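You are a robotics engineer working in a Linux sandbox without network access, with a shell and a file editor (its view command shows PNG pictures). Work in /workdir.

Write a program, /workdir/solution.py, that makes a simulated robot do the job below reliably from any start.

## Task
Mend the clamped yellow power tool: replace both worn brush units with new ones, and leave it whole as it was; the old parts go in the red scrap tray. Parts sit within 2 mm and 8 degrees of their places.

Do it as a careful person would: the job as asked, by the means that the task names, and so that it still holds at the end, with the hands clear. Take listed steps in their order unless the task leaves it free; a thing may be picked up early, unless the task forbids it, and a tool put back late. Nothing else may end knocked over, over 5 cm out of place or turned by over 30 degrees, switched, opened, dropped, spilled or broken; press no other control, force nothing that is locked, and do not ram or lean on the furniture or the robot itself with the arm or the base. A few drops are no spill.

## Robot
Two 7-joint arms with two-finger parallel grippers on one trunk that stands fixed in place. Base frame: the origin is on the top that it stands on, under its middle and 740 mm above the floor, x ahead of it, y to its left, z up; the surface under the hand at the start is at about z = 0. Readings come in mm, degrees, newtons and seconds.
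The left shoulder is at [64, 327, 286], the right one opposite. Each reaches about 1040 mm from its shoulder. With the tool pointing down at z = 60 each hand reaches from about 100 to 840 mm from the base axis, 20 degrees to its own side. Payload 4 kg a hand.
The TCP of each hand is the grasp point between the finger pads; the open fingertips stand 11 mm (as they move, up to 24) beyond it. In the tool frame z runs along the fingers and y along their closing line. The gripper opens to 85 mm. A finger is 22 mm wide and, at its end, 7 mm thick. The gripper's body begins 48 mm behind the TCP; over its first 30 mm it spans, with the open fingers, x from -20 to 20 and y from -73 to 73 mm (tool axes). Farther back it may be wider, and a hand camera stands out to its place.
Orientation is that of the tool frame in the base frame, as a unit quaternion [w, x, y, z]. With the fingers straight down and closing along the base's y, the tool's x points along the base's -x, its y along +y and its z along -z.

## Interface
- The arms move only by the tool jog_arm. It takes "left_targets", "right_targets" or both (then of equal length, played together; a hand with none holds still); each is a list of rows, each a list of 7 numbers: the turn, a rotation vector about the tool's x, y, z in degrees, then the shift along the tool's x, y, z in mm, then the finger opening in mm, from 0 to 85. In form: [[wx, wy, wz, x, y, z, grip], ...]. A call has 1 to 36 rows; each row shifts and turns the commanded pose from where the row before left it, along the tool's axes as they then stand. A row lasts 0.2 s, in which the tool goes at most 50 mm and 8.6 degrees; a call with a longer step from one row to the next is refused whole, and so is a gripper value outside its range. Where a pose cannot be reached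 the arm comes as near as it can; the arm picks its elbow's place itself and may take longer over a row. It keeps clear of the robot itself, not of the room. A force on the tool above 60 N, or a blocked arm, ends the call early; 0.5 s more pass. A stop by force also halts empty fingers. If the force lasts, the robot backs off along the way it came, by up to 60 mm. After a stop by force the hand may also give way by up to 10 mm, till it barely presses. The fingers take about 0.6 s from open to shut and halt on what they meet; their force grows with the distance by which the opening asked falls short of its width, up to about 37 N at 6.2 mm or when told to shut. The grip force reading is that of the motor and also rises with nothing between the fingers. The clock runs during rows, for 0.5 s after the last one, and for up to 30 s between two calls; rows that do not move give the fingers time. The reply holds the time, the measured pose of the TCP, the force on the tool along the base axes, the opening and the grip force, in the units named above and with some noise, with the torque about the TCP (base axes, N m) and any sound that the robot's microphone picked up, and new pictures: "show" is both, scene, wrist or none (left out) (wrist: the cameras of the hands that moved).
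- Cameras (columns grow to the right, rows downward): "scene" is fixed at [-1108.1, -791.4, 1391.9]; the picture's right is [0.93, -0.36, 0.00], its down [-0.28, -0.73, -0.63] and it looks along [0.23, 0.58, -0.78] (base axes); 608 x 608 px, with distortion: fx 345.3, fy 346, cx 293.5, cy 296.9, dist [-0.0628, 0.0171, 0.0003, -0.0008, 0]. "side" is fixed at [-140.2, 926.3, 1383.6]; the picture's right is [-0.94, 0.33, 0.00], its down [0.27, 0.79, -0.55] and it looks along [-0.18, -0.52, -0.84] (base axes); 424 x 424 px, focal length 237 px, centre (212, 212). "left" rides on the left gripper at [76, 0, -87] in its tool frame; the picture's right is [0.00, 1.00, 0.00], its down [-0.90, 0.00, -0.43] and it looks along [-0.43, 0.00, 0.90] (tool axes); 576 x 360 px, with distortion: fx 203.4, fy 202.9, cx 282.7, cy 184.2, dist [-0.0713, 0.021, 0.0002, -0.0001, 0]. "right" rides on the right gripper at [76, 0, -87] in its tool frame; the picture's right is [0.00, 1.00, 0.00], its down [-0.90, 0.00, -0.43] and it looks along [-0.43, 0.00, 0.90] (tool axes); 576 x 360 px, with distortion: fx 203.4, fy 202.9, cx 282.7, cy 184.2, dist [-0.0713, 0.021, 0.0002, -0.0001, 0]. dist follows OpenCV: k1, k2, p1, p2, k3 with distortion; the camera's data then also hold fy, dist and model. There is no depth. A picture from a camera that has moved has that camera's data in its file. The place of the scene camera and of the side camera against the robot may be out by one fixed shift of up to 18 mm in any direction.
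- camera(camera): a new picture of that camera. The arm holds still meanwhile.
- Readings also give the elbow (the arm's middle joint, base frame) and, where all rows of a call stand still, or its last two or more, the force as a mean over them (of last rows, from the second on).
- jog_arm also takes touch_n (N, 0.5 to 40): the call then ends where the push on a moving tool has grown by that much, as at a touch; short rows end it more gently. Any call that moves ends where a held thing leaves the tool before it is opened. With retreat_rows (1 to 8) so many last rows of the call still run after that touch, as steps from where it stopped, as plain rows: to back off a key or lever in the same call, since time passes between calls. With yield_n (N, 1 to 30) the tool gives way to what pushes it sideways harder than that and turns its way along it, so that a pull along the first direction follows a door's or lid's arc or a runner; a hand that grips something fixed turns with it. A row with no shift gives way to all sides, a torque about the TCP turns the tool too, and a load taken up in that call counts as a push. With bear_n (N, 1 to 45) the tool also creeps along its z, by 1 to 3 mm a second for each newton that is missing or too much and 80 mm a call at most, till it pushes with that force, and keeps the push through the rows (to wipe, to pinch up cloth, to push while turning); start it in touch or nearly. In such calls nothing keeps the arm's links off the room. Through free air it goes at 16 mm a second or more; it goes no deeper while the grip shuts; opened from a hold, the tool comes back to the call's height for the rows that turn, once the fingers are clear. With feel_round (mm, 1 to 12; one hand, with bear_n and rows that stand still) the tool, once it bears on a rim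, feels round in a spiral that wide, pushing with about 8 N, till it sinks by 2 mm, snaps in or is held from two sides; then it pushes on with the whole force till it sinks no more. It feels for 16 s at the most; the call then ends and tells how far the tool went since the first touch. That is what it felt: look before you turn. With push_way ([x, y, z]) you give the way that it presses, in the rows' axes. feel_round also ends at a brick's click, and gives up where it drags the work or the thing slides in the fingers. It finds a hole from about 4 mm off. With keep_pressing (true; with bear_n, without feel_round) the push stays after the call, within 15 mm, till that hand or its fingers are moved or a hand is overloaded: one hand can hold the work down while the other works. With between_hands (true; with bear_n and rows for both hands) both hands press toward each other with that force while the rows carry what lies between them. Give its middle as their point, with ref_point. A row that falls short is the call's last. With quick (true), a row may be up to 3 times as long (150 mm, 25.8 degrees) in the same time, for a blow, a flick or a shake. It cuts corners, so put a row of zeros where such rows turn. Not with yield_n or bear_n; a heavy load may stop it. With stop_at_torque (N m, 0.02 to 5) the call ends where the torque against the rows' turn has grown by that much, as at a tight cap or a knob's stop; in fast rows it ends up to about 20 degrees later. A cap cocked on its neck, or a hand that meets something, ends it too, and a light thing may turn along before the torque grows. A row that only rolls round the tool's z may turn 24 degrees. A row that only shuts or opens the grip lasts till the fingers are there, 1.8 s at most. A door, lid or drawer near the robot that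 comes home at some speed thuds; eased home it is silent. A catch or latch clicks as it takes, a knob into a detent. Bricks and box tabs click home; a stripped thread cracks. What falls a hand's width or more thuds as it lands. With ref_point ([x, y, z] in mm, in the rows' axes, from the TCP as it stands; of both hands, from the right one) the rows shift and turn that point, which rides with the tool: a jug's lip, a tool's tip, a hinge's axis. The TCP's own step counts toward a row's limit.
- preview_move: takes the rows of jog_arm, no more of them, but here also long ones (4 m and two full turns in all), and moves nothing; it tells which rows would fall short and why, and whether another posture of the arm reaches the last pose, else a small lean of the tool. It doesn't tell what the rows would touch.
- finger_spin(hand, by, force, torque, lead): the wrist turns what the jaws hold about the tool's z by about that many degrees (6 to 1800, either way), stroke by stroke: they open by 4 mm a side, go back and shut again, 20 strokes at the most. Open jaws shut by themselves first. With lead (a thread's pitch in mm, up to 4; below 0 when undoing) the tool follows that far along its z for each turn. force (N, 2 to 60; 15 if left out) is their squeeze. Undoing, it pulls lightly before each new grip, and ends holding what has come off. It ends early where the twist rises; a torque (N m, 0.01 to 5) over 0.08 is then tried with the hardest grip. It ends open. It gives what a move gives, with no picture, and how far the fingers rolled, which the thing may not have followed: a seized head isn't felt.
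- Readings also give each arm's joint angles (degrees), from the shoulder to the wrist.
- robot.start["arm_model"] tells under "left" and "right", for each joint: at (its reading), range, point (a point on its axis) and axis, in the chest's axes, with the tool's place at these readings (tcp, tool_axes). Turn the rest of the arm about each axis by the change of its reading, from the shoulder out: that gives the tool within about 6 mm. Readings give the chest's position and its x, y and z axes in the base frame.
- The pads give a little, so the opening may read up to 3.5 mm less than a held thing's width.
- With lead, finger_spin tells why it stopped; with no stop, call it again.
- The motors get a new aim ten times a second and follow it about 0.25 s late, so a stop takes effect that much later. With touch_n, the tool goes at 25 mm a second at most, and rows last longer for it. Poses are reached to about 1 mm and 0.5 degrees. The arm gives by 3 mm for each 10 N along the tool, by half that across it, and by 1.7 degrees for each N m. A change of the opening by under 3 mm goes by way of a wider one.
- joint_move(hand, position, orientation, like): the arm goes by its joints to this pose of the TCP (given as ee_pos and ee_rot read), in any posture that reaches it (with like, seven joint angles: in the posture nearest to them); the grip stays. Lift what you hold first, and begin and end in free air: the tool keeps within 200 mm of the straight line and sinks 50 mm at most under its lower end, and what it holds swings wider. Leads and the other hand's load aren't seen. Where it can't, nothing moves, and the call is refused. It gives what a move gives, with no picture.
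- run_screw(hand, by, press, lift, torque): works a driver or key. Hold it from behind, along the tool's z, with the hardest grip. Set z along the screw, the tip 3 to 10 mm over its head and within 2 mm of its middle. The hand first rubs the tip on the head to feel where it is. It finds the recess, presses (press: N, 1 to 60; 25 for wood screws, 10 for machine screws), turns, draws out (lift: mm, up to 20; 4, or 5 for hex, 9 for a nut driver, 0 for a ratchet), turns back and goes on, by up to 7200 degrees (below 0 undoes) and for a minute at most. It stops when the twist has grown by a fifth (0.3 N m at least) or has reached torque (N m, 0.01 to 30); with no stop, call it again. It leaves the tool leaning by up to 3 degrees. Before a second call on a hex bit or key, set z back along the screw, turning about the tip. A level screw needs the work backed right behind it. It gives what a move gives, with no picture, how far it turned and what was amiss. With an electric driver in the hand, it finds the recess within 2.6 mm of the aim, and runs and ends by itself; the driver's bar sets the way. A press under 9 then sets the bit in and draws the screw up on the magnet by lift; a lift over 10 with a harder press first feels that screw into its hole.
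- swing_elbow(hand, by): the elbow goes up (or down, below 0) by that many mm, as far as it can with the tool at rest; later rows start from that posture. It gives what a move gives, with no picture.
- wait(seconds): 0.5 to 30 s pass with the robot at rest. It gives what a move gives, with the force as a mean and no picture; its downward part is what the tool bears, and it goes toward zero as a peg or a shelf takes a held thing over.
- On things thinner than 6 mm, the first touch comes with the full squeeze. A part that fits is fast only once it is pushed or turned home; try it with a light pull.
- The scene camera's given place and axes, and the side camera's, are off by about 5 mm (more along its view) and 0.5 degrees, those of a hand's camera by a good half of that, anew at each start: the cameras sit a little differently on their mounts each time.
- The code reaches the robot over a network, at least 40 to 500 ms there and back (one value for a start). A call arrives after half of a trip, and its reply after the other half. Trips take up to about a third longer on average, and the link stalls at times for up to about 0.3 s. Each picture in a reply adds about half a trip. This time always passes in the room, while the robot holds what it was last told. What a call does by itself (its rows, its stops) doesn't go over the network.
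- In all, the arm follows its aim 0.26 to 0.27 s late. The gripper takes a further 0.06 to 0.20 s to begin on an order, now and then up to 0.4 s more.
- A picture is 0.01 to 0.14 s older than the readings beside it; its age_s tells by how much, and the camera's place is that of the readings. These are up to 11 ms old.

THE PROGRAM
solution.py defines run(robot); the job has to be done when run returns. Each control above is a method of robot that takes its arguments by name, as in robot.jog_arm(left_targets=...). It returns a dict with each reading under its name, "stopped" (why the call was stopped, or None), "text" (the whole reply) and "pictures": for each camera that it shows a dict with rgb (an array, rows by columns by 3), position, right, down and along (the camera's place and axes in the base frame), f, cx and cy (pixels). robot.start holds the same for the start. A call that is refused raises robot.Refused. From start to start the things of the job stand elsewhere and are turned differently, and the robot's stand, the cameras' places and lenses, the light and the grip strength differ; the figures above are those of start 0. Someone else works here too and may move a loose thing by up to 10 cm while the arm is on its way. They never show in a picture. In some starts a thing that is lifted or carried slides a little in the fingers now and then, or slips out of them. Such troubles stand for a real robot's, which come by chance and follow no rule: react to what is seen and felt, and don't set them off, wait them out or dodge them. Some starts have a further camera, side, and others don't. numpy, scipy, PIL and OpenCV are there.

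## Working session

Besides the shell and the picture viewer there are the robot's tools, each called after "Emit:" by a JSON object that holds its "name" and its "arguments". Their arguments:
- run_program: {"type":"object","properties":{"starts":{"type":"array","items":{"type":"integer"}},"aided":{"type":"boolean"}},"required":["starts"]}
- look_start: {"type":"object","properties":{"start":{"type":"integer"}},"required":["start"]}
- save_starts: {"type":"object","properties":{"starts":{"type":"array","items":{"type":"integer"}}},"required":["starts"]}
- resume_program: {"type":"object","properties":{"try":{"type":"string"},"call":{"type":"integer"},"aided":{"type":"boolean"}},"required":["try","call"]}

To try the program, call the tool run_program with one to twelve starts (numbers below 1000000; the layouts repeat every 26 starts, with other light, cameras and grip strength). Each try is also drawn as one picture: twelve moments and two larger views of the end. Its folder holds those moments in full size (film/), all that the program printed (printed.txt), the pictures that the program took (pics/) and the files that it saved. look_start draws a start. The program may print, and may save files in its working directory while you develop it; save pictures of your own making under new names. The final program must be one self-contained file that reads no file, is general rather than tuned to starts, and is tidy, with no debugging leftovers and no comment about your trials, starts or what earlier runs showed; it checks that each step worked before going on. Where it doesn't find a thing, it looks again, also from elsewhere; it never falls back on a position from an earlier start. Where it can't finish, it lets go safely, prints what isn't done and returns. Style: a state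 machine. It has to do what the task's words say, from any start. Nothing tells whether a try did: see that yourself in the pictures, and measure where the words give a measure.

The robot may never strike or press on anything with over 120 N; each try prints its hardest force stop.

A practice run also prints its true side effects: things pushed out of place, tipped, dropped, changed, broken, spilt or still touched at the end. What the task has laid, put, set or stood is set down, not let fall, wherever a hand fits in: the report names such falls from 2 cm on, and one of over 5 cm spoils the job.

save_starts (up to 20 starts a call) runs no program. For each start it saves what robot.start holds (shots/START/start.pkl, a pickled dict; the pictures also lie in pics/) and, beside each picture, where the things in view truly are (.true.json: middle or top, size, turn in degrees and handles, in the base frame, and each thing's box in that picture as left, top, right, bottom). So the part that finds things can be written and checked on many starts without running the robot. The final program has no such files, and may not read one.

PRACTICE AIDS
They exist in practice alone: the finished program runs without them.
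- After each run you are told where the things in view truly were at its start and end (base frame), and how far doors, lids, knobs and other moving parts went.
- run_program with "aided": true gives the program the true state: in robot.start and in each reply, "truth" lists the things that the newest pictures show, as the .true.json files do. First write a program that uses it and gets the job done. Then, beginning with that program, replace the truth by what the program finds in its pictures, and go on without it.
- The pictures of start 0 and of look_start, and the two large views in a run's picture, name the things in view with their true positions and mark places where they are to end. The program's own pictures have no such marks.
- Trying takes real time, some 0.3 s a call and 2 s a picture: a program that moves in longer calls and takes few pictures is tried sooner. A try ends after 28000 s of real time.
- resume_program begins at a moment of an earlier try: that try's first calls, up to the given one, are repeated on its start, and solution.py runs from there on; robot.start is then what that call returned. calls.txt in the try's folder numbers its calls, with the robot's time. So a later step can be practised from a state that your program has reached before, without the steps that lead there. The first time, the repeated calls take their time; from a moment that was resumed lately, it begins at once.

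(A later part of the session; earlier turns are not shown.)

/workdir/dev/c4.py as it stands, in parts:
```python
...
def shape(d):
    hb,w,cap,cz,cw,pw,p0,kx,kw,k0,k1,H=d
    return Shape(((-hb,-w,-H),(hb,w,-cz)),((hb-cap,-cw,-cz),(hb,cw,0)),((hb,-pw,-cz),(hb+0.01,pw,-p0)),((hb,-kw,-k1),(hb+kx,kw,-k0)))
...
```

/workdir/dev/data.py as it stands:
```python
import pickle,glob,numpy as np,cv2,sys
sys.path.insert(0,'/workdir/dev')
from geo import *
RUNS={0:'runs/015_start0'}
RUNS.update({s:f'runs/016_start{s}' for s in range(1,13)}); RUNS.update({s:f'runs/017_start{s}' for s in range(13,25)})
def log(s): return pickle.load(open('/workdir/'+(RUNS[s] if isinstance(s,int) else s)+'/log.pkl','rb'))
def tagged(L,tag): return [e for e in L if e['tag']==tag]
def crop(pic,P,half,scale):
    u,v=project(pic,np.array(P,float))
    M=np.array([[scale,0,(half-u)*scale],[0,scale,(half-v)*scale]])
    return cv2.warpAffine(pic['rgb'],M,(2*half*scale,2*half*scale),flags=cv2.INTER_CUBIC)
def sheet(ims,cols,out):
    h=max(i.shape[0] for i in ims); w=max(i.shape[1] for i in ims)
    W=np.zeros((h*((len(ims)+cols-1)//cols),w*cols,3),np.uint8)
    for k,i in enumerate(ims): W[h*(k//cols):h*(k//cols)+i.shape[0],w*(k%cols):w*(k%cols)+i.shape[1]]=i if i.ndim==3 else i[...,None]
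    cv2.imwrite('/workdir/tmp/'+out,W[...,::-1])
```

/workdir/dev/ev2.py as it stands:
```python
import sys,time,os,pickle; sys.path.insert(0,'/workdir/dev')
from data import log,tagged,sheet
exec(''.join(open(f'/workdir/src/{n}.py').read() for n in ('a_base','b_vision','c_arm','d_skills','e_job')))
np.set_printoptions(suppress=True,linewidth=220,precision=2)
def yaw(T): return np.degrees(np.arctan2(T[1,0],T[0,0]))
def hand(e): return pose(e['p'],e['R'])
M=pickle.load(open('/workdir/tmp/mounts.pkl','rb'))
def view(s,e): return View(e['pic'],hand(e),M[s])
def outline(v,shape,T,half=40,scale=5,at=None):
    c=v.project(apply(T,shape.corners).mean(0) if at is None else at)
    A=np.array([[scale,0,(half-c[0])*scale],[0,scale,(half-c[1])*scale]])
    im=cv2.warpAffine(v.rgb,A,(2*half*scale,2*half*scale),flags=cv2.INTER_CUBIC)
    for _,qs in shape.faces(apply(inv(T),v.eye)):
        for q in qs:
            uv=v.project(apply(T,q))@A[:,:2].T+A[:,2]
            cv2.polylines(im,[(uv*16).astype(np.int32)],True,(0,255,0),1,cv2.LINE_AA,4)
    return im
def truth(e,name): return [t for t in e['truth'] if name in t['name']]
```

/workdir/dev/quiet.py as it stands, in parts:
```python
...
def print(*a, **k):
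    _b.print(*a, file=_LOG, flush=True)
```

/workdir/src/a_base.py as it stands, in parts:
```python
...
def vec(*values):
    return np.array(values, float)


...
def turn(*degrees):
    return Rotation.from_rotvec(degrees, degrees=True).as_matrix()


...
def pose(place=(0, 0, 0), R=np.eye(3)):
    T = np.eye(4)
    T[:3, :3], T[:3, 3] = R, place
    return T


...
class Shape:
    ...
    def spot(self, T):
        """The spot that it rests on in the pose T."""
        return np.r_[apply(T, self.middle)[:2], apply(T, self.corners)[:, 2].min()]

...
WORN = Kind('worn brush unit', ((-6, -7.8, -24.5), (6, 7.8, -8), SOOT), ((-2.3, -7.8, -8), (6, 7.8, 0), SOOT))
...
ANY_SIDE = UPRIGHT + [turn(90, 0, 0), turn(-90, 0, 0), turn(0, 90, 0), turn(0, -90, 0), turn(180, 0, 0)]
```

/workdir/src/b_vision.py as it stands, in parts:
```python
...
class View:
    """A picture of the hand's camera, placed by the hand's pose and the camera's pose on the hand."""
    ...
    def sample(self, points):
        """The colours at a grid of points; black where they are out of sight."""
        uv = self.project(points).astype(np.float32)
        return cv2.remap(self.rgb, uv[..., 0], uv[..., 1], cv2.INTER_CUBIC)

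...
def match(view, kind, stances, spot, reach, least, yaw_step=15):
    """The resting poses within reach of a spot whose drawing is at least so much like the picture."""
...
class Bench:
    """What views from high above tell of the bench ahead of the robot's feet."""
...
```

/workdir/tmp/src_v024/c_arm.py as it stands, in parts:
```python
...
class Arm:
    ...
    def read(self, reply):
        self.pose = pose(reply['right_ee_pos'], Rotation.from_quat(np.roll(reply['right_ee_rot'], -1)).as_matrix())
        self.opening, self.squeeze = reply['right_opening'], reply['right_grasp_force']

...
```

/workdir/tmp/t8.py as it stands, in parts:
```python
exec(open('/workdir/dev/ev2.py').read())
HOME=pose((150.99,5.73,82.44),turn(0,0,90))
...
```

```bash
cd /workdir; for s in 18 3; do echo ==== $s; grep -n -A200 'DROP' runs/024_start$s/log.txt | cut -c1-230 | grep -v '^[0-9]*-      scan' | head -70; done
```

```text
==== 18
75:   DROP at [ 109. -130.  146.]
76-   #68 t117 n13  [ 109.6 -128.4  145.4] yaw -178.8 z[ 0.19 -0.19 -0.96] f [-0.2, 0.1, 0.2] open 4.5 0.0  heard: thud
77-== check_tray cover=parked ['empty', 'worn'] scrapped=0 real 160 tail[[318,-324]] new [[15,195],[4,151]] worn[[113,-134]] scra[[30,-212]]
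78-   #70 t119 n7  [  38.5 -186.2  146.1] yaw -177.9 z[ 0.26 -0.27 -0.93] f [0.1, 0.1, -0.9] open 4.5 0.1  
79-   #71 t121 n4  [  39.5 -185.7  131.4] yaw -177.9 z[ 0.26 -0.27 -0.93] f [0.0, -0.5, -0.5] open 4.5 0.0  
80-   #72 t123 n8 {'touch_n': 8} [  38.5 -186.9   97.7] yaw -177.8 z[ 0.27 -0.27 -0.92] f [0.3, -0.7, -0.5] open 4.5 0.2  
81-   look 11 | tail [317.0, -324.0, 12.0] y-179.0 t0 | worn [149.0, -329.0, 7.0] y-111.0 t90 | worn [134.0, 17.0, 59.0] y90.0 t0 | red  [31.0, -210.0, 11.0] y-93.0 t0
82-      match scrap tray 0.83 [  30.4 -211.7   22. ] yaw 90.0 z[0. 0. 1.]
83-      soot 0
84-== check_pockets cover=parked ['empty', 'worn'] scrapped=0 real 168 tail[[318,-324]] new [[15,195],[4,151]] worn[[113,-134]] scra[[30,-212]]
85-   #75 t125 n6  [  38.9 -186.2  151.1] yaw -177.9 z[ 0.27 -0.27 -0.92] f [-0.9, -0.4, -0.1] open 4.5 0.0  
86-   #76 t129 n16  [150.4 -30.4 150.3] yaw 90.4 z[ 0.   -0.01 -1.  ] f [0.5, -0.1, 0.4] open 4.5 0.0  
87-   look 12 | tail [317.0, -324.0, 12.0] y-179.0 t0 | worn [149.0, -329.0, 7.0] y-111.0 t90 | worn [134.0, 17.0, 59.0] y90.0 t0 | red  [31.0, -210.0, 11.0] y-93.0 t0
88-      content empty
89-      content worn
90-== gather_unit cover=parked ['empty', 'worn'] scrapped=0 real 175 tail[[318,-324]] new [[15,195],[4,151]] worn[[113,-134]] scra[[30,-212]]
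91-   #79 t134 n16  [ 180.2 -133.8  150.2] yaw 179.6 z[-0.37 -0.   -0.93] f [-0.1, 0.6, 0.1] open 4.5 0.0  
92-   #80 t135 n5  [ 180.2 -133.8  130.8] yaw 179.6 z[-0.37 -0.   -0.93] f [-0.4, -0.4, 0.5] open 4.5 0.0  
93-   #81 t139 n13 {'touch_n': 8} [ 181.5 -134.5   73.8] yaw -179.9 z[-0.37 -0.   -0.93] f [0.1, 0.4, -0.4] open 4.5 0.1  
94-   look 13 | tail [317.0, -324.0, 12.0] y-179.0 t0 | worn [149.0, -329.0, 7.0] y-111.0 t90 | worn [134.0, 17.0, 59.0] y90.0 t0 | red  [31.0, -210.0, 11.0] y-93.0 t0
95-      match worn brush unit 
97-== retreat cover=parked ['empty', 'worn'] scrapped=0 real 195 tail[[318,-324]] new [[15,195],[4,151]] worn[[150,-328]] scra[[30,-212]]
98-   #84 t151 n7  [ 180.7 -134.4  150.5] yaw -179.9 z[-0.37 -0.   -0.93] f [0.3, -0.3, 0.0] open 4.5 0.0  
99-   #85 t155 n16  [151.7 -29.5 150.4] yaw 90.5 z[-0. -0. -1.] f [-0.7, 0.1, 0.1] open 4.5 0.0  
100-== gather_unit cover=parked ['empty', 'worn'] scrapped=0 real 207 tail[[318,-324]] new [[15,195],[4,151]] worn[[150,-328]] scra[[30,-212]]
101-   #87 t159 n16  [ 217.6 -327.4  149.4] yaw 179.9 z[-0.37  0.   -0.93] f [-0.3, -0.2, 0.1] open 4.5 0.1  
102-   #88 t161 n5  [ 217.8 -328.2  130.1] yaw 179.9 z[-0.38  0.   -0.93] f [-0.2, -0.2, -1.0] open 4.5 0.1  
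103-   #89 t164 n13 {'touch_n': 8} [ 218.2 -328.3   74.7] yaw 179.9 z[-0.38  0.   -0.93] f [0.5, -0.1, 0.2] open 4.5 0.0  
104-   look 14 | tail [317.0, -324.0, 12.0] y-179.0 t0 | worn [149.0, -329.0, 7.0] y-111.0 t90 | red  [31.0, -210.0, 11.0] y-93.0 t0
105-      match worn brush unit 0.79 [ 139.5 -323.4    6. ] yaw -30.0 z[-0.87  0.5   0.  ]
106-== retreat cover=parked ['empty', 'worn'] scrapped=0 real 220 tail[[318,-324]] new [[15,195],[4,151]] worn[[150,-330]] scra[[30,-212]]
107-      previews refused 1 right hand would fall short: row 5, 6, 7, 8, 9, 10, 11, 12, 13, 14, 15, 16, 17, 18 (row 5: the arm would meet the robot's body; short by 11.0 mm and 2.0 degrees
108-   #93 t168 n7  [ 218.8 -327.7  150.9] yaw 179.9 z[-0.37  0.   -0.93] f [-0.1, 0.0, 0.2] open 4.5 0.1  
109-   #94 t172 n16  [151.8 -29.1 150.7] yaw 90.4 z[-0. -0. -1.] f [0.5, 0.3, -0.2] open 4.5 0.2  
110-== gather_unit cover=parked ['empty', 'worn'] scrapped=0 real 227 tail[[318,-324]] new [[15,195],[4,151]] worn[[150,-330]] scra[[30,-212]]
111-   #96 t176 n16  [ 218.1 -329.5  150.2] yaw 179.8 z[-0.37  0.   -0.93] f [1.2, 0.0, -0.1] open 4.5 0.1  
112-   #97 t178 n5  [ 217.7 -330.2  129.8] yaw 179.7 z[-0.37  0.   -0.93] f [0.1, -0.4, -1.1] open 4.5 0.1  
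113-   #98 t181 n13 {'touch_n': 8} [ 217.7 -330.1   75.7] yaw -179.8 z[-0.37 -0.   -0.93] f [-0.2, -1.0, -0.1] open 4.5 0.0  
114-   look 15 | tail [317.0, -324.0, 12.0] y-179.0 t0 | worn [149.0, -329.0, 7.0] y-111.0 t90 | red  [31.0, -210.0, 11.0] y-93.0 t0
115-      match worn brush unit 0.79 [ 139.5 -323.4    6. ] yaw -30.0 z[-0.87  0.5   0.  ]
116-== retreat cover=parked ['empty', 'worn'] scrapped=0 real 238 tail[[318,-324]] new [[15,195],[4,151]] worn[[150,-330]] scra[[30,-212]]
117-      previews refused 2 right hand would fall short: row 15, 16, 17, 18, 19 (row 15: joint 6, 7 at its end (1 is at the shoulder); short by 21.0 mm and 10.0 degrees; another posture of
118-   #103 t185 n9  [ 218.3 -330.4  214.7] yaw -179.8 z[-0.37 -0.   -0.93] f [0.6, -0.6, -0.4] open 4.5 0.1  
119-   #104 t191 n27  [114.9  75.4 216.4] yaw 0.2 z[-0.26  0.01 -0.97] f [0.6, -0.6, -0.4] open 4.5 0.0  
120-== gather_unit cover=parked ['empty', 'worn'] scrapped=0 real 246 tail[[318,-324]] new [[15,195],[4,151]] worn[[150,-330]] scra[[30,-212]]
121-   #106 t198 n27  [ 217.3 -330.7  216.2] yaw 179.9 z[-0.37  0.   -0.93] f [0.9, 0.5, 0.4] open 4.5 0.1  
122-   #107 t200 n7  [ 218.  -329.6  130.2] yaw 179.9 z[-0.37 -0.   -0.93] f [0.0, -0.7, -0.2] open 4.5 0.1  
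123-   #108 t203 n13 {'touch_n': 8} [ 217.  -329.6   75.8] yaw 179.9 z[-0.37 -0.   -0.93] f [-0.1, -0.4, -0.1] open 4.5 0.0  
124-   look 16 | tail [317.0, -324.0, 12.0] y-179.0 t0 | worn [149.0, -329.0, 7.0] y-111.0 t90 | red  [31.0, -210.0, 11.0] y-93.0 t0
125-      match worn brush unit 0.78 [ 160.7 -336.5    6. ] yaw -30.0 z[ 0.87 -0.5   0.  ]
126-== retreat cover=parked ['empty', 'worn'] scrapped=0 real 260 tail[[318,-324]] new [[15,195],[4,151]] worn[[150,-330]] scra[[30,-212]]
127-   #111 t207 n9  [ 216.4 -330.4  215.3] yaw -180.0 z[-0.37  0.   -0.93] f [0.8, -0.2, 0.1] open 4.5 0.0  
128-   #112 t213 n27  [115.2 -10.1 215.7] yaw 1.4 z[-0.25  0.17 -0.95] f [0.5, 0.8, 0.3] open 4.5 0.1  
129-== gather_unit cover=parked ['empty', 'worn'] scrapped=0 real 267 tail[[318,-324]] new [[15,195],[4,151]] worn[[150,-330]] scra[[30,-212]]
130-   #114 t220 n27  [ 217.7 -330.   214.7] yaw 179.9 z[-0.38 -0.   -0.93] f [-0.8, 1.1, -0.9] open 4.5 0.0  
131-   #115 t222 n7  [ 218.2 -330.5  130.1] yaw 179.9 z[-0.38 -0.   -0.93] f [-0.3, -0.2, 0.0] open 4.5 0.1  
132-   #116 t225 n13 {'touch_n': 8} [ 216.9 -330.1   75.1] yaw 179.9 z[-0.38 -0.   -0.93] f [0.7, -0.2, -0.1] open 4.5 0.2  
133-   look 17 | tail [317.0, -324.0, 12.0] y-179.0 t0 | worn [149.0, -329.0, 7.0] y-111.0 t90 | red  [31.0, -210.0, 11.0] y-93.0 t0
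134-      match worn brush unit 0.78 [ 160.7 -336.5    6. ] yaw -30.0 z[ 0.87 -0.5   0.  ]
135-== retreat cover=parked ['empty', 'worn'] scrapped=0 real 278 tail[[318,-324]] new [[15,195],[4,151]] worn[[150,-330]] scra[[30,-212]]
136-   #119 t228 n6  [ 217.  -330.8  128.5] yaw 179.9 z[-0.37 -0.   -0.93] f [-0.7, -0.5, -0.3] open 4.5 0.1  
137-   #120 t232 n16  [151.    8.9 129.5] yaw 89.8 z[ 0. -0. -1.] f [0.6, -0.2, -0.3] open 4.5 0.1  
138-   #121 t233 n3 {'touch_n': 8} [151.2   8.8 123.7] yaw 89.8 z[ 0. -0. -1.] f [-0.3, -0.4, 0.7] open 4.5 0.2  
139-== gather_unit cover=parked ['empty', 'worn'] scrapped=0 real 285 tail[[318,-324]] new [[15,195],[4,151]] worn[[150,-330]] scra[[30,-212]]
140-   #123 t235 n3  [151.    9.  128.8] yaw 89.8 z[ 0. -0. -1.] f [0.0, -1.0, -0.1] open 4.5 0.1  
141-   #124 t239 n16  [ 218.1 -330.4  128.6] yaw 179.9 z[-0.37  0.   -0.93] f [-0.1, -0.4, -0.5] open 4.5 0.1  
142-   #125 t242 n12 {'touch_n': 8} [ 218.  -330.2   73.9] yaw 179.9 z[-0.37  0.   -0.93] f [-1.3, 0.4, 0.3] open 4.5 0.2  
143-   look 18 | tail [317.0, -324.0, 12.0] y-179.0 t0 | worn [149.0, -329.0, 7.0] y-111.0 t90 | red  [31.0, -210.0, 11.0] y-93.0 t0
144-      match worn brush unit 0.79 [ 160.7 -336.5    6. ] yaw -30.0 z[ 0.87 -0.5   0.  ]
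145-== retreat cover=parked ['empty', 'worn'] scrapped=0 real 295 tail[[318,-324]] new [[15,195],[4,151]] worn[[150,-330]] scra[[30,-212]]
==== 3
75:   DROP at [  43. -177.  146.]
76-   #68 t110 n17  [  44.  -177.   144.4] yaw -178.0 z[ 0.25 -0.25 -0.93] f [0.0, 0.3, 0.2] open 3.7 0.0  heard: thud
77-== check_tray cover=parked ['empty', 'worn'] scrapped=0 real 154 tail[[318,-324]] new [[20,201],[20,157]] worn[[48,-184]] scra[[29,-211]]
78-   #70 t112 n4  [  37.1 -184.3  145.7] yaw -177.4 z[ 0.27 -0.26 -0.93] f [0.3, 0.8, -0.8] open 3.7 0.0  
79-   #71 t113 n4  [  37.3 -185.4  131.7] yaw -178.0 z[ 0.26 -0.27 -0.93] f [-0.3, -0.2, -0.1] open 3.7 0.1  
80-   #72 t115 n8 {'touch_n': 8} [  37.4 -184.7   97.9] yaw -177.9 z[ 0.26 -0.27 -0.93] f [0.3, 0.0, -0.1] open 3.7 0.1  
81-   look 11 | tail [315.0, -325.0, 12.0] y-180.0 t0 | worn [151.0, -137.0, 8.0] y57.0 t90 | worn [134.0, 17.0, 59.0] y90.0 t0 | red  [31.0, -210.0, 11.0] y-93.0 t0
82-      match scrap tray 0.84 [  29.5 -210.6   22. ] yaw 90.0 z[0. 0. 1.]
83-      soot 0
84-== check_pockets cover=parked ['empty', 'worn'] scrapped=0 real 161 tail[[318,-324]] new [[20,201],[20,157]] worn[[48,-184]] scra[[29,-211]]
85-   #75 t117 n6  [  37.5 -184.1  151.3] yaw -177.9 z[ 0.26 -0.27 -0.93] f [-0.6, -1.1, -0.1] open 3.7 0.1  
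86-   #76 t121 n16  [151.5 -28.9 150.9] yaw 90.0 z[ 0.   -0.01 -1.  ] f [-0.6, 0.0, 0.8] open 3.7 0.0  
87-   look 12 | tail [315.0, -325.0, 12.0] y-180.0 t0 | worn [151.0, -137.0, 8.0] y57.0 t90 | worn [134.0, 17.0, 59.0] y90.0 t0 | red  [31.0, -210.0, 11.0] y-93.0 t0
88-      content empty
89-      content worn
90-== gather_unit cover=parked ['empty', 'worn'] scrapped=0 real 168 tail[[318,-324]] new [[20,201],[20,157]] worn[[48,-184]] scra[[29,-211]]
91-   #79 t125 n16  [ 107.6 -159.5  152. ] yaw 177.7 z[-0.27 -0.26 -0.93] f [-0.3, 0.4, 0.1] open 3.7 0.0  
92-   #80 t127 n5  [ 106.7 -161.7  130.8] yaw 177.7 z[-0.27 -0.26 -0.93] f [0.4, -0.1, 0.5] open 3.7 0.0  
93-   #81 t130 n12 {'touch_n': 8} [ 108.7 -160.4   78.1] yaw 178.1 z[-0.26 -0.27 -0.93] f [-0.9, 0.5, -0.6] open 3.7 0.0  
94-   look 13 | tail [315.0, -325.0, 12.0] y-180.0 t0 | worn [151.0, -137.0, 8.0] y57.0 t90 | red  [31.0, -210.0, 11.0] y-93.0 t0
95-      match worn brush unit 
97-   #84 t139 n5  [ 107.7 -160.3  109.7] yaw 178.1 z[-0.26 -0.27 -0.93] f [-0.5, 0.7, 0.1] open 3.7 0.1  
98-   #85 t141 n3  [ 107.7 -160.3  109.7] yaw 178.1 z[-0.26 -0.27 -0.93] f [-0.4, -1.2, 0.1] open 36.0 0.1  
99-   #86 t143 n8  [  11.1 -119.2  109.8] yaw 180.0 z[-0.   -0.18 -0.98] f [0.2, -1.8, -0.2] open 36.0 0.0  
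100-   #87 t146 n12 {'touch_n': 8} [  12.1 -119.6   59.3] yaw 180.0 z[-0.   -0.18 -0.98] f [-0.1, 0.9, 0.0] open 36.0 0.1  
101-   look 14 | tail [315.0, -325.0, 12.0] y-180.0 t0 | worn [151.0, -137.0, 8.0] y57.0 t90 | red  [31.0, -210.0, 11.0] y-93.0 t0
102-      match worn brush unit 
103-== gather_unit cover=parked ['empty', 'worn'] scrapped=0 real 200 tail[[318,-324]] new [[20,201],[20,157]] worn[[9,-124]] scra[[29,-211]]
104-   #90 t148 n4  [  11.1 -119.7   74.2] yaw 180.0 z[-0.   -0.18 -0.98] f [-1.3, 1.1, 0.8] open 36.0 0.0  
105-   #91 t151 n8  [  77.9 -124.4   75.1] yaw -179.8 z[-0.37 -0.   -0.93] f [0.4, -0.5, 0.9] open 36.0 0.1  
106-   look 15 | tail [315.0, -325.0, 12.0] y-180.0 t0 | worn [151.0, -137.0, 8.0] y57.0 t90 | worn [134.0, 17.0, 59.0] y90.0 t0 | red  [31.0, -210.0, 11.0] y-93.0 t0
107-      match worn brush unit 0.69 [   8.3 -124.9   24.5] yaw -90.0 z[0. 0. 1.]
109-   #94 t165 n9  [  77.  -124.3  219.1] yaw -179.7 z[-0.37  0.   -0.93] f [0.1, -0.6, -0.9] open 36.0 0.0  
110-   #95 t167 n7  [  44.6 -124.   221.3] yaw 179.9 z[-0. -0. -1.] f [0.0, -0.5, 0.5] open 36.0 0.1  
111-   look 16 | tail [315.0, -325.0, 12.0] y-180.0 t0 | worn [151.0, -137.0, 8.0] y57.0 t90 | worn [134.0, 17.0, 59.0] y90.0 t0 | red  [31.0, -210.0, 11.0] y-93.0 t0
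113-   #98 t177 n9  [ 184.9 -136.7  221.4] yaw 179.9 z[-0. -0. -1.] f [0.8, -0.7, 0.5] open 36.0 0.0  
114-   #99 t179 n7  [ 183.8 -136.2  129.5] yaw 179.9 z[-0. -0. -1.] f [-0.9, 0.7, -1.1] open 36.0 0.1  
115-   #100 t181 n9 {'touch_n': 8} [ 184.3 -137.5   94.7] yaw 179.9 z[-0. -0. -1.] f [-0.8, 0.1, 0.1] open 36.0 0.0  
116-   look 17 | tail [315.0, -325.0, 12.0] y-180.0 t0 | worn [151.0, -137.0, 8.0] y57.0 t90 | worn [134.0, 17.0, 59.0] y90.0 t0 | red  [31.0, -210.0, 11.0] y-93.0 t0
117-      match worn brush unit 0.67 [ 162.5 -143.3    6. ] yaw -30.0 z[ 0.87 -0.5   0.  ]
118-   #103 t185 n9  [ 151.5 -132.5   94.8] yaw 150.2 z[-0.09 -0.14 -0.99] f [-0.9, -0.6, -0.6] open 36.0 0.0  
119-   #104 t188 n11 {'touch_n': 8} [ 152.7 -131.4   50.9] yaw 149.8 z[-0.09 -0.15 -0.99] f [0.3, 0.3, 3.6] open 36.0 0.5  
120-   look 18 | tail [315.0, -325.0, 12.0] y-180.0 t0 | worn [151.0, -137.0, 8.0] y57.0 t90 | red  [31.0, -210.0, 11.0] y-93.0 t0
121-      match worn brush unit 0.79 [ 148.  -133.4   24.5] yaw -20.0 z[0. 0. 1.]
122-      fit 2v [ 147.1 -132.4   27.5] yaw -18.9 z[0. 0. 1.] q 0.62 moved [-1.2  0.5  3. ]
123-   #107 t191 n6  [ 153.5 -132.3  110.3] yaw 149.8 z[-0.09 -0.15 -0.98] f [-0.2, 0.1, -0.6] open 36.0 0.0  
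124-   #108 t194 n15  [ 156.3 -135.4  110.2] yaw 71.3 z[-0.39  0.13 -0.91] f [-0.4, -0.2, 0.0] open 36.0 0.0  
125-   #109 t197 n13 {'touch_n': 8} [ 156.  -135.6   54.6] yaw 70.9 z[-0.4   0.14 -0.91] f [-0.2, -0.3, 0.2] open 36.0 0.0  
126-   look 19 | tail [315.0, -325.0, 12.0] y-180.0 t0 | worn [151.0, -137.0, 8.0] y57.0 t90 | red  [31.0, -210.0, 11.0] y-93.0 t0
127-      match worn brush unit 
128-== gather_unit cover=parked ['empty', 'worn'] scrapped=0 real 275 tail[[318,-324]] new [[20,201],[20,157]] worn[[152,-137]] scra[[29,-211]]
129-   #112 t200 n6  [ 156.9 -135.3  108.5] yaw 71.0 z[-0.4   0.14 -0.91] f [0.8, 0.9, 0.0] open 36.0 0.2  
130-   #113 t205 n19  [ 186.7 -137.5  109.8] yaw 179.7 z[-0.01  0.   -1.  ] f [0.6, 0.3, 0.7] open 36.0 0.0  
131-   #114 t206 n5 {'touch_n': 8} [ 187.8 -137.9   95. ] yaw 179.8 z[-0.01  0.   -1.  ] f [-0.6, -0.2, 0.0] open 36.0 0.1  
132-   look 20 | tail [315.0, -325.0, 12.0] y-180.0 t0 | worn [151.0, -137.0, 8.0] y57.0 t90 | worn [134.0, 17.0, 59.0] y90.0 t0 | red  [31.0, -210.0, 11.0] y-93.0 t0
133-      match worn brush unit 0.66 [ 161.6 -143.3    6. ] yaw -30.0 z[ 0.87 -0.5   0.  ]
135-   #117 t218 n4  [ 187.1 -137.5  109.9] yaw -179.8 z[-0.  0. -1.] f [-0.2, -1.0, -0.7] open 36.0 0.1  
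136-   #118 t221 n14  [ 184.7 -284.4  109.5] yaw -120.3 z[-0.36 -0.61 -0.71] f [-0.1, 0.4, -0.2] open 36.0 0.1  
137-   #119 t225 n15 {'touch_n': 8} [ 184.1 -284.7   43.9] yaw -120.3 z[-0.36 -0.61 -0.71] f [-0.1, -0.2, -0.4] open 36.0 0.0  
138-   look 21 | tail [315.0, -325.0, 12.0] y-180.0 t0 | red  [31.0, -210.0, 11.0] y-93.0 t0
139-      match worn brush unit 
140-== gather_unit cover=parked ['empty', 'worn'] scrapped=0 real 316 tail[[318,-324]] new [[20,201],[20,157]] worn[[177,-298]] scra[[29,-211]]
141-   #122 t228 n7  [ 185.3 -284.3  109.3] yaw -120.2 z[-0.35 -0.61 -0.71] f [0.6, 0.4, 0.8] open 36.0 0.1  
142-   #123 t231 n13  [ 245.3 -297.8  109.6] yaw -179.7 z[-0.37  0.   -0.93] f [-0.2, -0.3, 0.9] open 36.0 0.0  
143-   #124 t233 n9 {'touch_n': 8} [ 245.5 -297.7   75.9] yaw -179.7 z[-0.37  0.   -0.93] f [0.3, -0.2, 0.0] open 36.0 0.0  
144-   look 22 | tail [315.0, -325.0, 12.0] y-180.0 t0 | worn [151.0, -137.0, 8.0] y57.0 t90 | red  [31.0, -210.0, 11.0] y-93.0 t0
145-      match worn brush unit 
147-   #127 t246 n6  [ 245.1 -296.9  110.5] yaw -179.7 z[-0.37  0.   -0.93] f [-0.5, -0.3, 0.2] open 36.0 0.0  
148-   #128 t249 n13  [ 185.1 -199.7  109.7] yaw -120.6 z[-0.35 -0.61 -0.71] f [0.9, 0.4, -0.6] open 36.0 0.1  
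149-   #129 t252 n14 {'touch_n': 8} [ 184.2 -200.4   46.3] yaw -120.1 z[-0.35 -0.62 -0.71] f [0.2, -0.1, -1.1] open 36.0 0.0  
```

```bash
cd /workdir; cat > /tmp/t7.py <<'E'
exec(open('/workdir/dev/ev2.py').read())
ims=[]
for s,idx in ((18,[14]),(3,[17,18,19,20])):
    L=log(f'runs/024_start{s}')
    for i in idx:
        e=L[i]; v=View(e['pic'],hand(e),e['mount'])
        t=[t for t in truth(e,'worn') if t['tilt']>30][0]; print(t)
        c=vec(*t['centre'])
        h=match(v,WORN,ANY_SIDE,c*(1,1,0),14,0.2,10)
        print([(round(l,2),T[:3,2].round(),WORN.spot(T).round()) for l,T in h])
        ims.append(outline(v,WORN,pose((0,0,-900)),40,4,at=c)); ims.append(outline(v,WORN,h[0][1],40,4,at=c))
top=np.hstack(ims[0::2]); bot=np.hstack(ims[1::2])
L=log('runs/024_start18'); vs=[View(e['pic'],hand(e),L[-1]['mount']) for e in L[:2]]
b=Bench(vs,pose((151,5.7,82.4),turn(0,0,90)))
a=vs[0].sample(Bench.SPOTS); hh=np.repeat(np.uint8(b.height.clip(0,255))[...,None],3,2)
m=np.hstack([a,hh]); m=cv2.resize(m,(top.shape[1],int(m.shape[0]*top.shape[1]/m.shape[1])))
cv2.imwrite('/workdir/tmp/t7.png',np.vstack([top,bot,m])[...,::-1])
E
python3 /tmp/t7.py
```

```text
{'name': 'worn brush unit', 'centre': [149.0, -329.0, 7.0], 'size': [16.0, 15.0, 25.0], 'yaw': -111.0, 'tilt': 90, 'foot_top_z': [0.0, 15.0]}
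[(0.8, array([-1.,  0.,  0.]), array([ 150., -329.,   -0.]))]
{'name': 'worn brush unit', 'centre': [151.0, -137.0, 8.0], 'size': [16.0, 15.0, 25.0], 'yaw': 57.0, 'tilt': 90, 'foot_top_z': [-2.0, 19.0]}
[(0.67, array([ 1., -1.,  0.]), array([ 152., -137.,   -0.]))]
{'name': 'worn brush unit', 'centre': [151.0, -137.0, 8.0], 'size': [16.0, 15.0, 25.0], 'yaw': 57.0, 'tilt': 90, 'foot_top_z': [-2.0, 19.0]}
[(0.79, array([-1.,  1.,  0.]), array([ 151., -137.,   -0.]))]
{'name': 'worn brush unit', 'centre': [151.0, -137.0, 8.0], 'size': [16.0, 15.0, 25.0], 'yaw': 57.0, 'tilt': 90, 'foot_top_z': [-2.0, 19.0]}
[(0.5, array([ 1., -1.,  0.]), array([ 157., -131.,   -0.]))]
{'name': 'worn brush unit', 'centre': [151.0, -137.0, 8.0], 'size': [16.0, 15.0, 25.0], 'yaw': 57.0, 'tilt': 90, 'foot_top_z': [-2.0, 19.0]}
[(0.66, array([ 1., -1.,  0.]), array([ 151., -137.,   -0.]))]
```

View /workdir/tmp/t7.png

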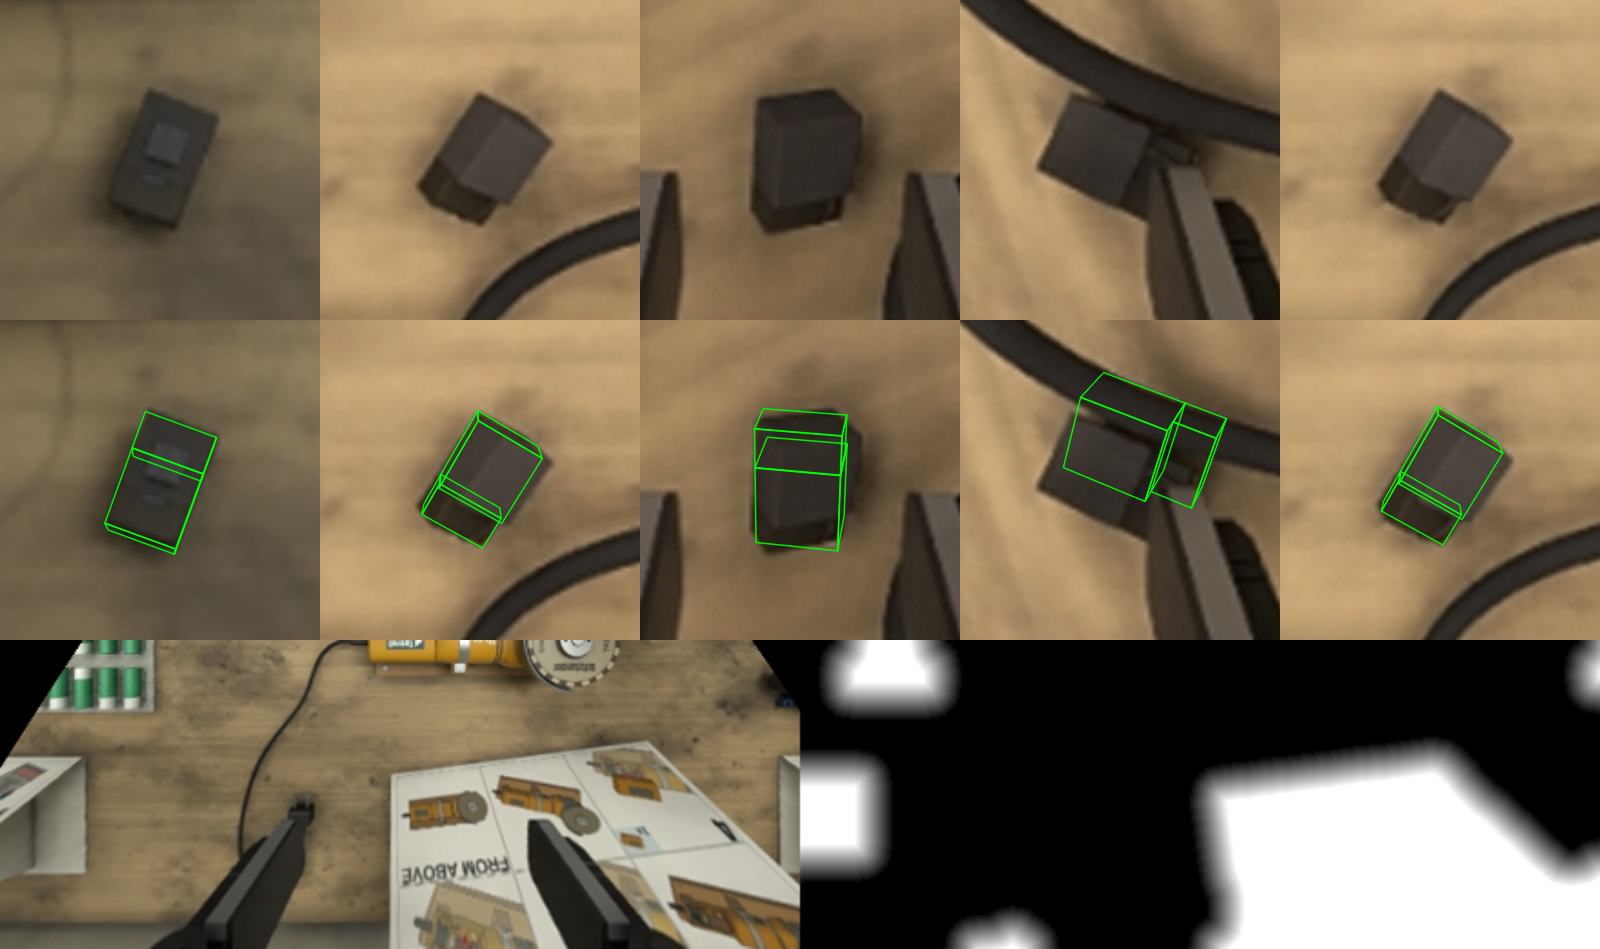

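```bash
cd /workdir; for d in runs/01[6-9]* runs/02[0-3]* runs/025*; do echo "$d: $(grep -v '^Done' $d/printed.txt | grep -i -E 'left the|slip|lost|thud|trouble|error|not ' | head -3 | cut -c1-150 | tr '\n' '|') $(grep -c thud $d/log.txt 2>/dev/null)"; done; grep -B8 -A6 -m1 'thud\|open 4[0-9]\.[0-9] 0\.' runs/021_start3/log.txt | cut -c1-200
```

```text
runs/016_start1:  0
runs/016_start10:  0
runs/016_start11:  0
runs/016_start12:  0
runs/016_start2:  0
runs/016_start3:  0
runs/016_start4:  0
runs/016_start5:  0
runs/016_start6:  0
runs/016_start7:  0
runs/016_start8:  0
runs/016_start9:  0
runs/017_start13:  0
runs/017_start14:  0
runs/017_start15:  0
runs/017_start16:  0
runs/017_start17:  0
runs/017_start18:  0
runs/017_start19:  0
runs/017_start20:  0
runs/017_start21:  0
runs/017_start22:  0
runs/017_start23:  0
runs/017_start24:  0
runs/018_start21:  0
runs/019_start1:  0
runs/020_start1:  0
runs/021_start3: set_aside: the tail cover has left the fingers|check_tray: the arm did not get where it was to go|fetch_unit: the arm did not get where it was to go| 0
runs/022_start16: fetch_unit: the new brush unit is not where it was seen| 0
runs/022_start21: Not done: 1 new unit(s) not seated; the cover is not shut| 0
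runs/022_start3:  0
runs/022_start6:  0
runs/023_start0:  0
runs/023_start10:  0
runs/023_start11:  0
runs/023_start14: fetch_unit: the new brush unit is not where it was seen| 0
runs/023_start2:  0
runs/023_start20:  0
runs/023_start21: seat_unit: the new unit did not go into its pocket| 0
runs/023_start4:  0
runs/023_start5: fetch_cover: the tail cover is not where it was seen| 0
runs/023_start7:  0
runs/023_start8:  0
runs/023_start9:  0
runs/025_start130:  
runs/025_start157:  
runs/025_start184:  
runs/025_start211: close_cover: the tail cover has left the fingers| 
   #35 t64 n2  [151.2   6.   77.6] yaw 89.9 z[ 0. -0. -1.] f [0.9, 0.0, 0.4] open 57.8 29.8  
   look 7 | tail [151.0, 5.0, 68.0] y-90.0 t0 | red  [31.0, -210.0, 11.0] y-93.0 t0
      fit 1v [151.1   6.2  82.2] yaw 89.7 z[ 0.01 -0.02  1.  ] q 0.91 moved [0.2 0.1 0.1]
   #37 t66 n6  [151.5   6.6  91.7] yaw 89.9 z[ 0.  0. -1.] f [0.0, -0.1, -0.6] open 57.8 29.3  heard: pop
   #38 t68 n5  [150.    5.4 111.5] yaw 89.9 z[-0.  0. -1.] f [-0.2, 0.2, -0.5] open 57.8 29.5  
== set_aside cover=astray ['worn', 'worn'] scrapped=0 real 145 {'new ': [[448.0, 260.0, 0.0], [436.0, 76.0, 0.0], [315.0, 325.0, -0.0]], 'scra': [[33.0, -207.0, 0.0]]}
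   #40 t70 n5  [150.6   5.3 128.6] yaw 89.9 z[-0.  0. -1.] f [-0.4, 0.1, -0.5] open 57.8 29.3  
   #41 t74 n17  [ 360.3 -359.8  130.2] yaw 90.3 z[ 0.02 -0.01 -1.  ] f [0.4, 0.6, -0.4] open 57.8 30.1  
   #42 t76 n19 {'touch_n': 8} [ 361.6 -360.8   98.5] yaw 90.3 z[ 0.02 -0.01 -1.  ] f [-0.5, -0.1, -0.3] open 45.2 0.1 stopped in row 9 (right hand): the held  
== fetch_cover cover=astray ['worn', 'worn'] scrapped=0 real 164 {'tail': [[361.0, -360.0, 0.0], [361.0, -360.0, 56.0]], 'new ': [[448.0, 260.0, 0.0], [436.0, 76.0, 0.0], [315.0, 325.0, -0.0]], 'scra'
   #44 t77 n4  [ 361.9 -361.1  110.2] yaw 90.3 z[ 0.02 -0.01 -1.  ] f [0.7, 0.3, -0.1] open 45.2 0.0  
   #45 t81 n16  [ 396.1 -360.6  110. ] yaw 179.8 z[-0. -0. -1.] f [-0.5, 0.2, -0.5] open 45.2 0.1  
   #46 t83 n5 {'touch_n': 8} [ 397.1 -360.1   95.2] yaw 179.8 z[-0. -0. -1.] f [-0.4, 0.5, 0.1] open 45.2 0.0  
   look 8 | tail [349.0, -293.0, 12.0] y-94.0 t0
      match tail cover 
```

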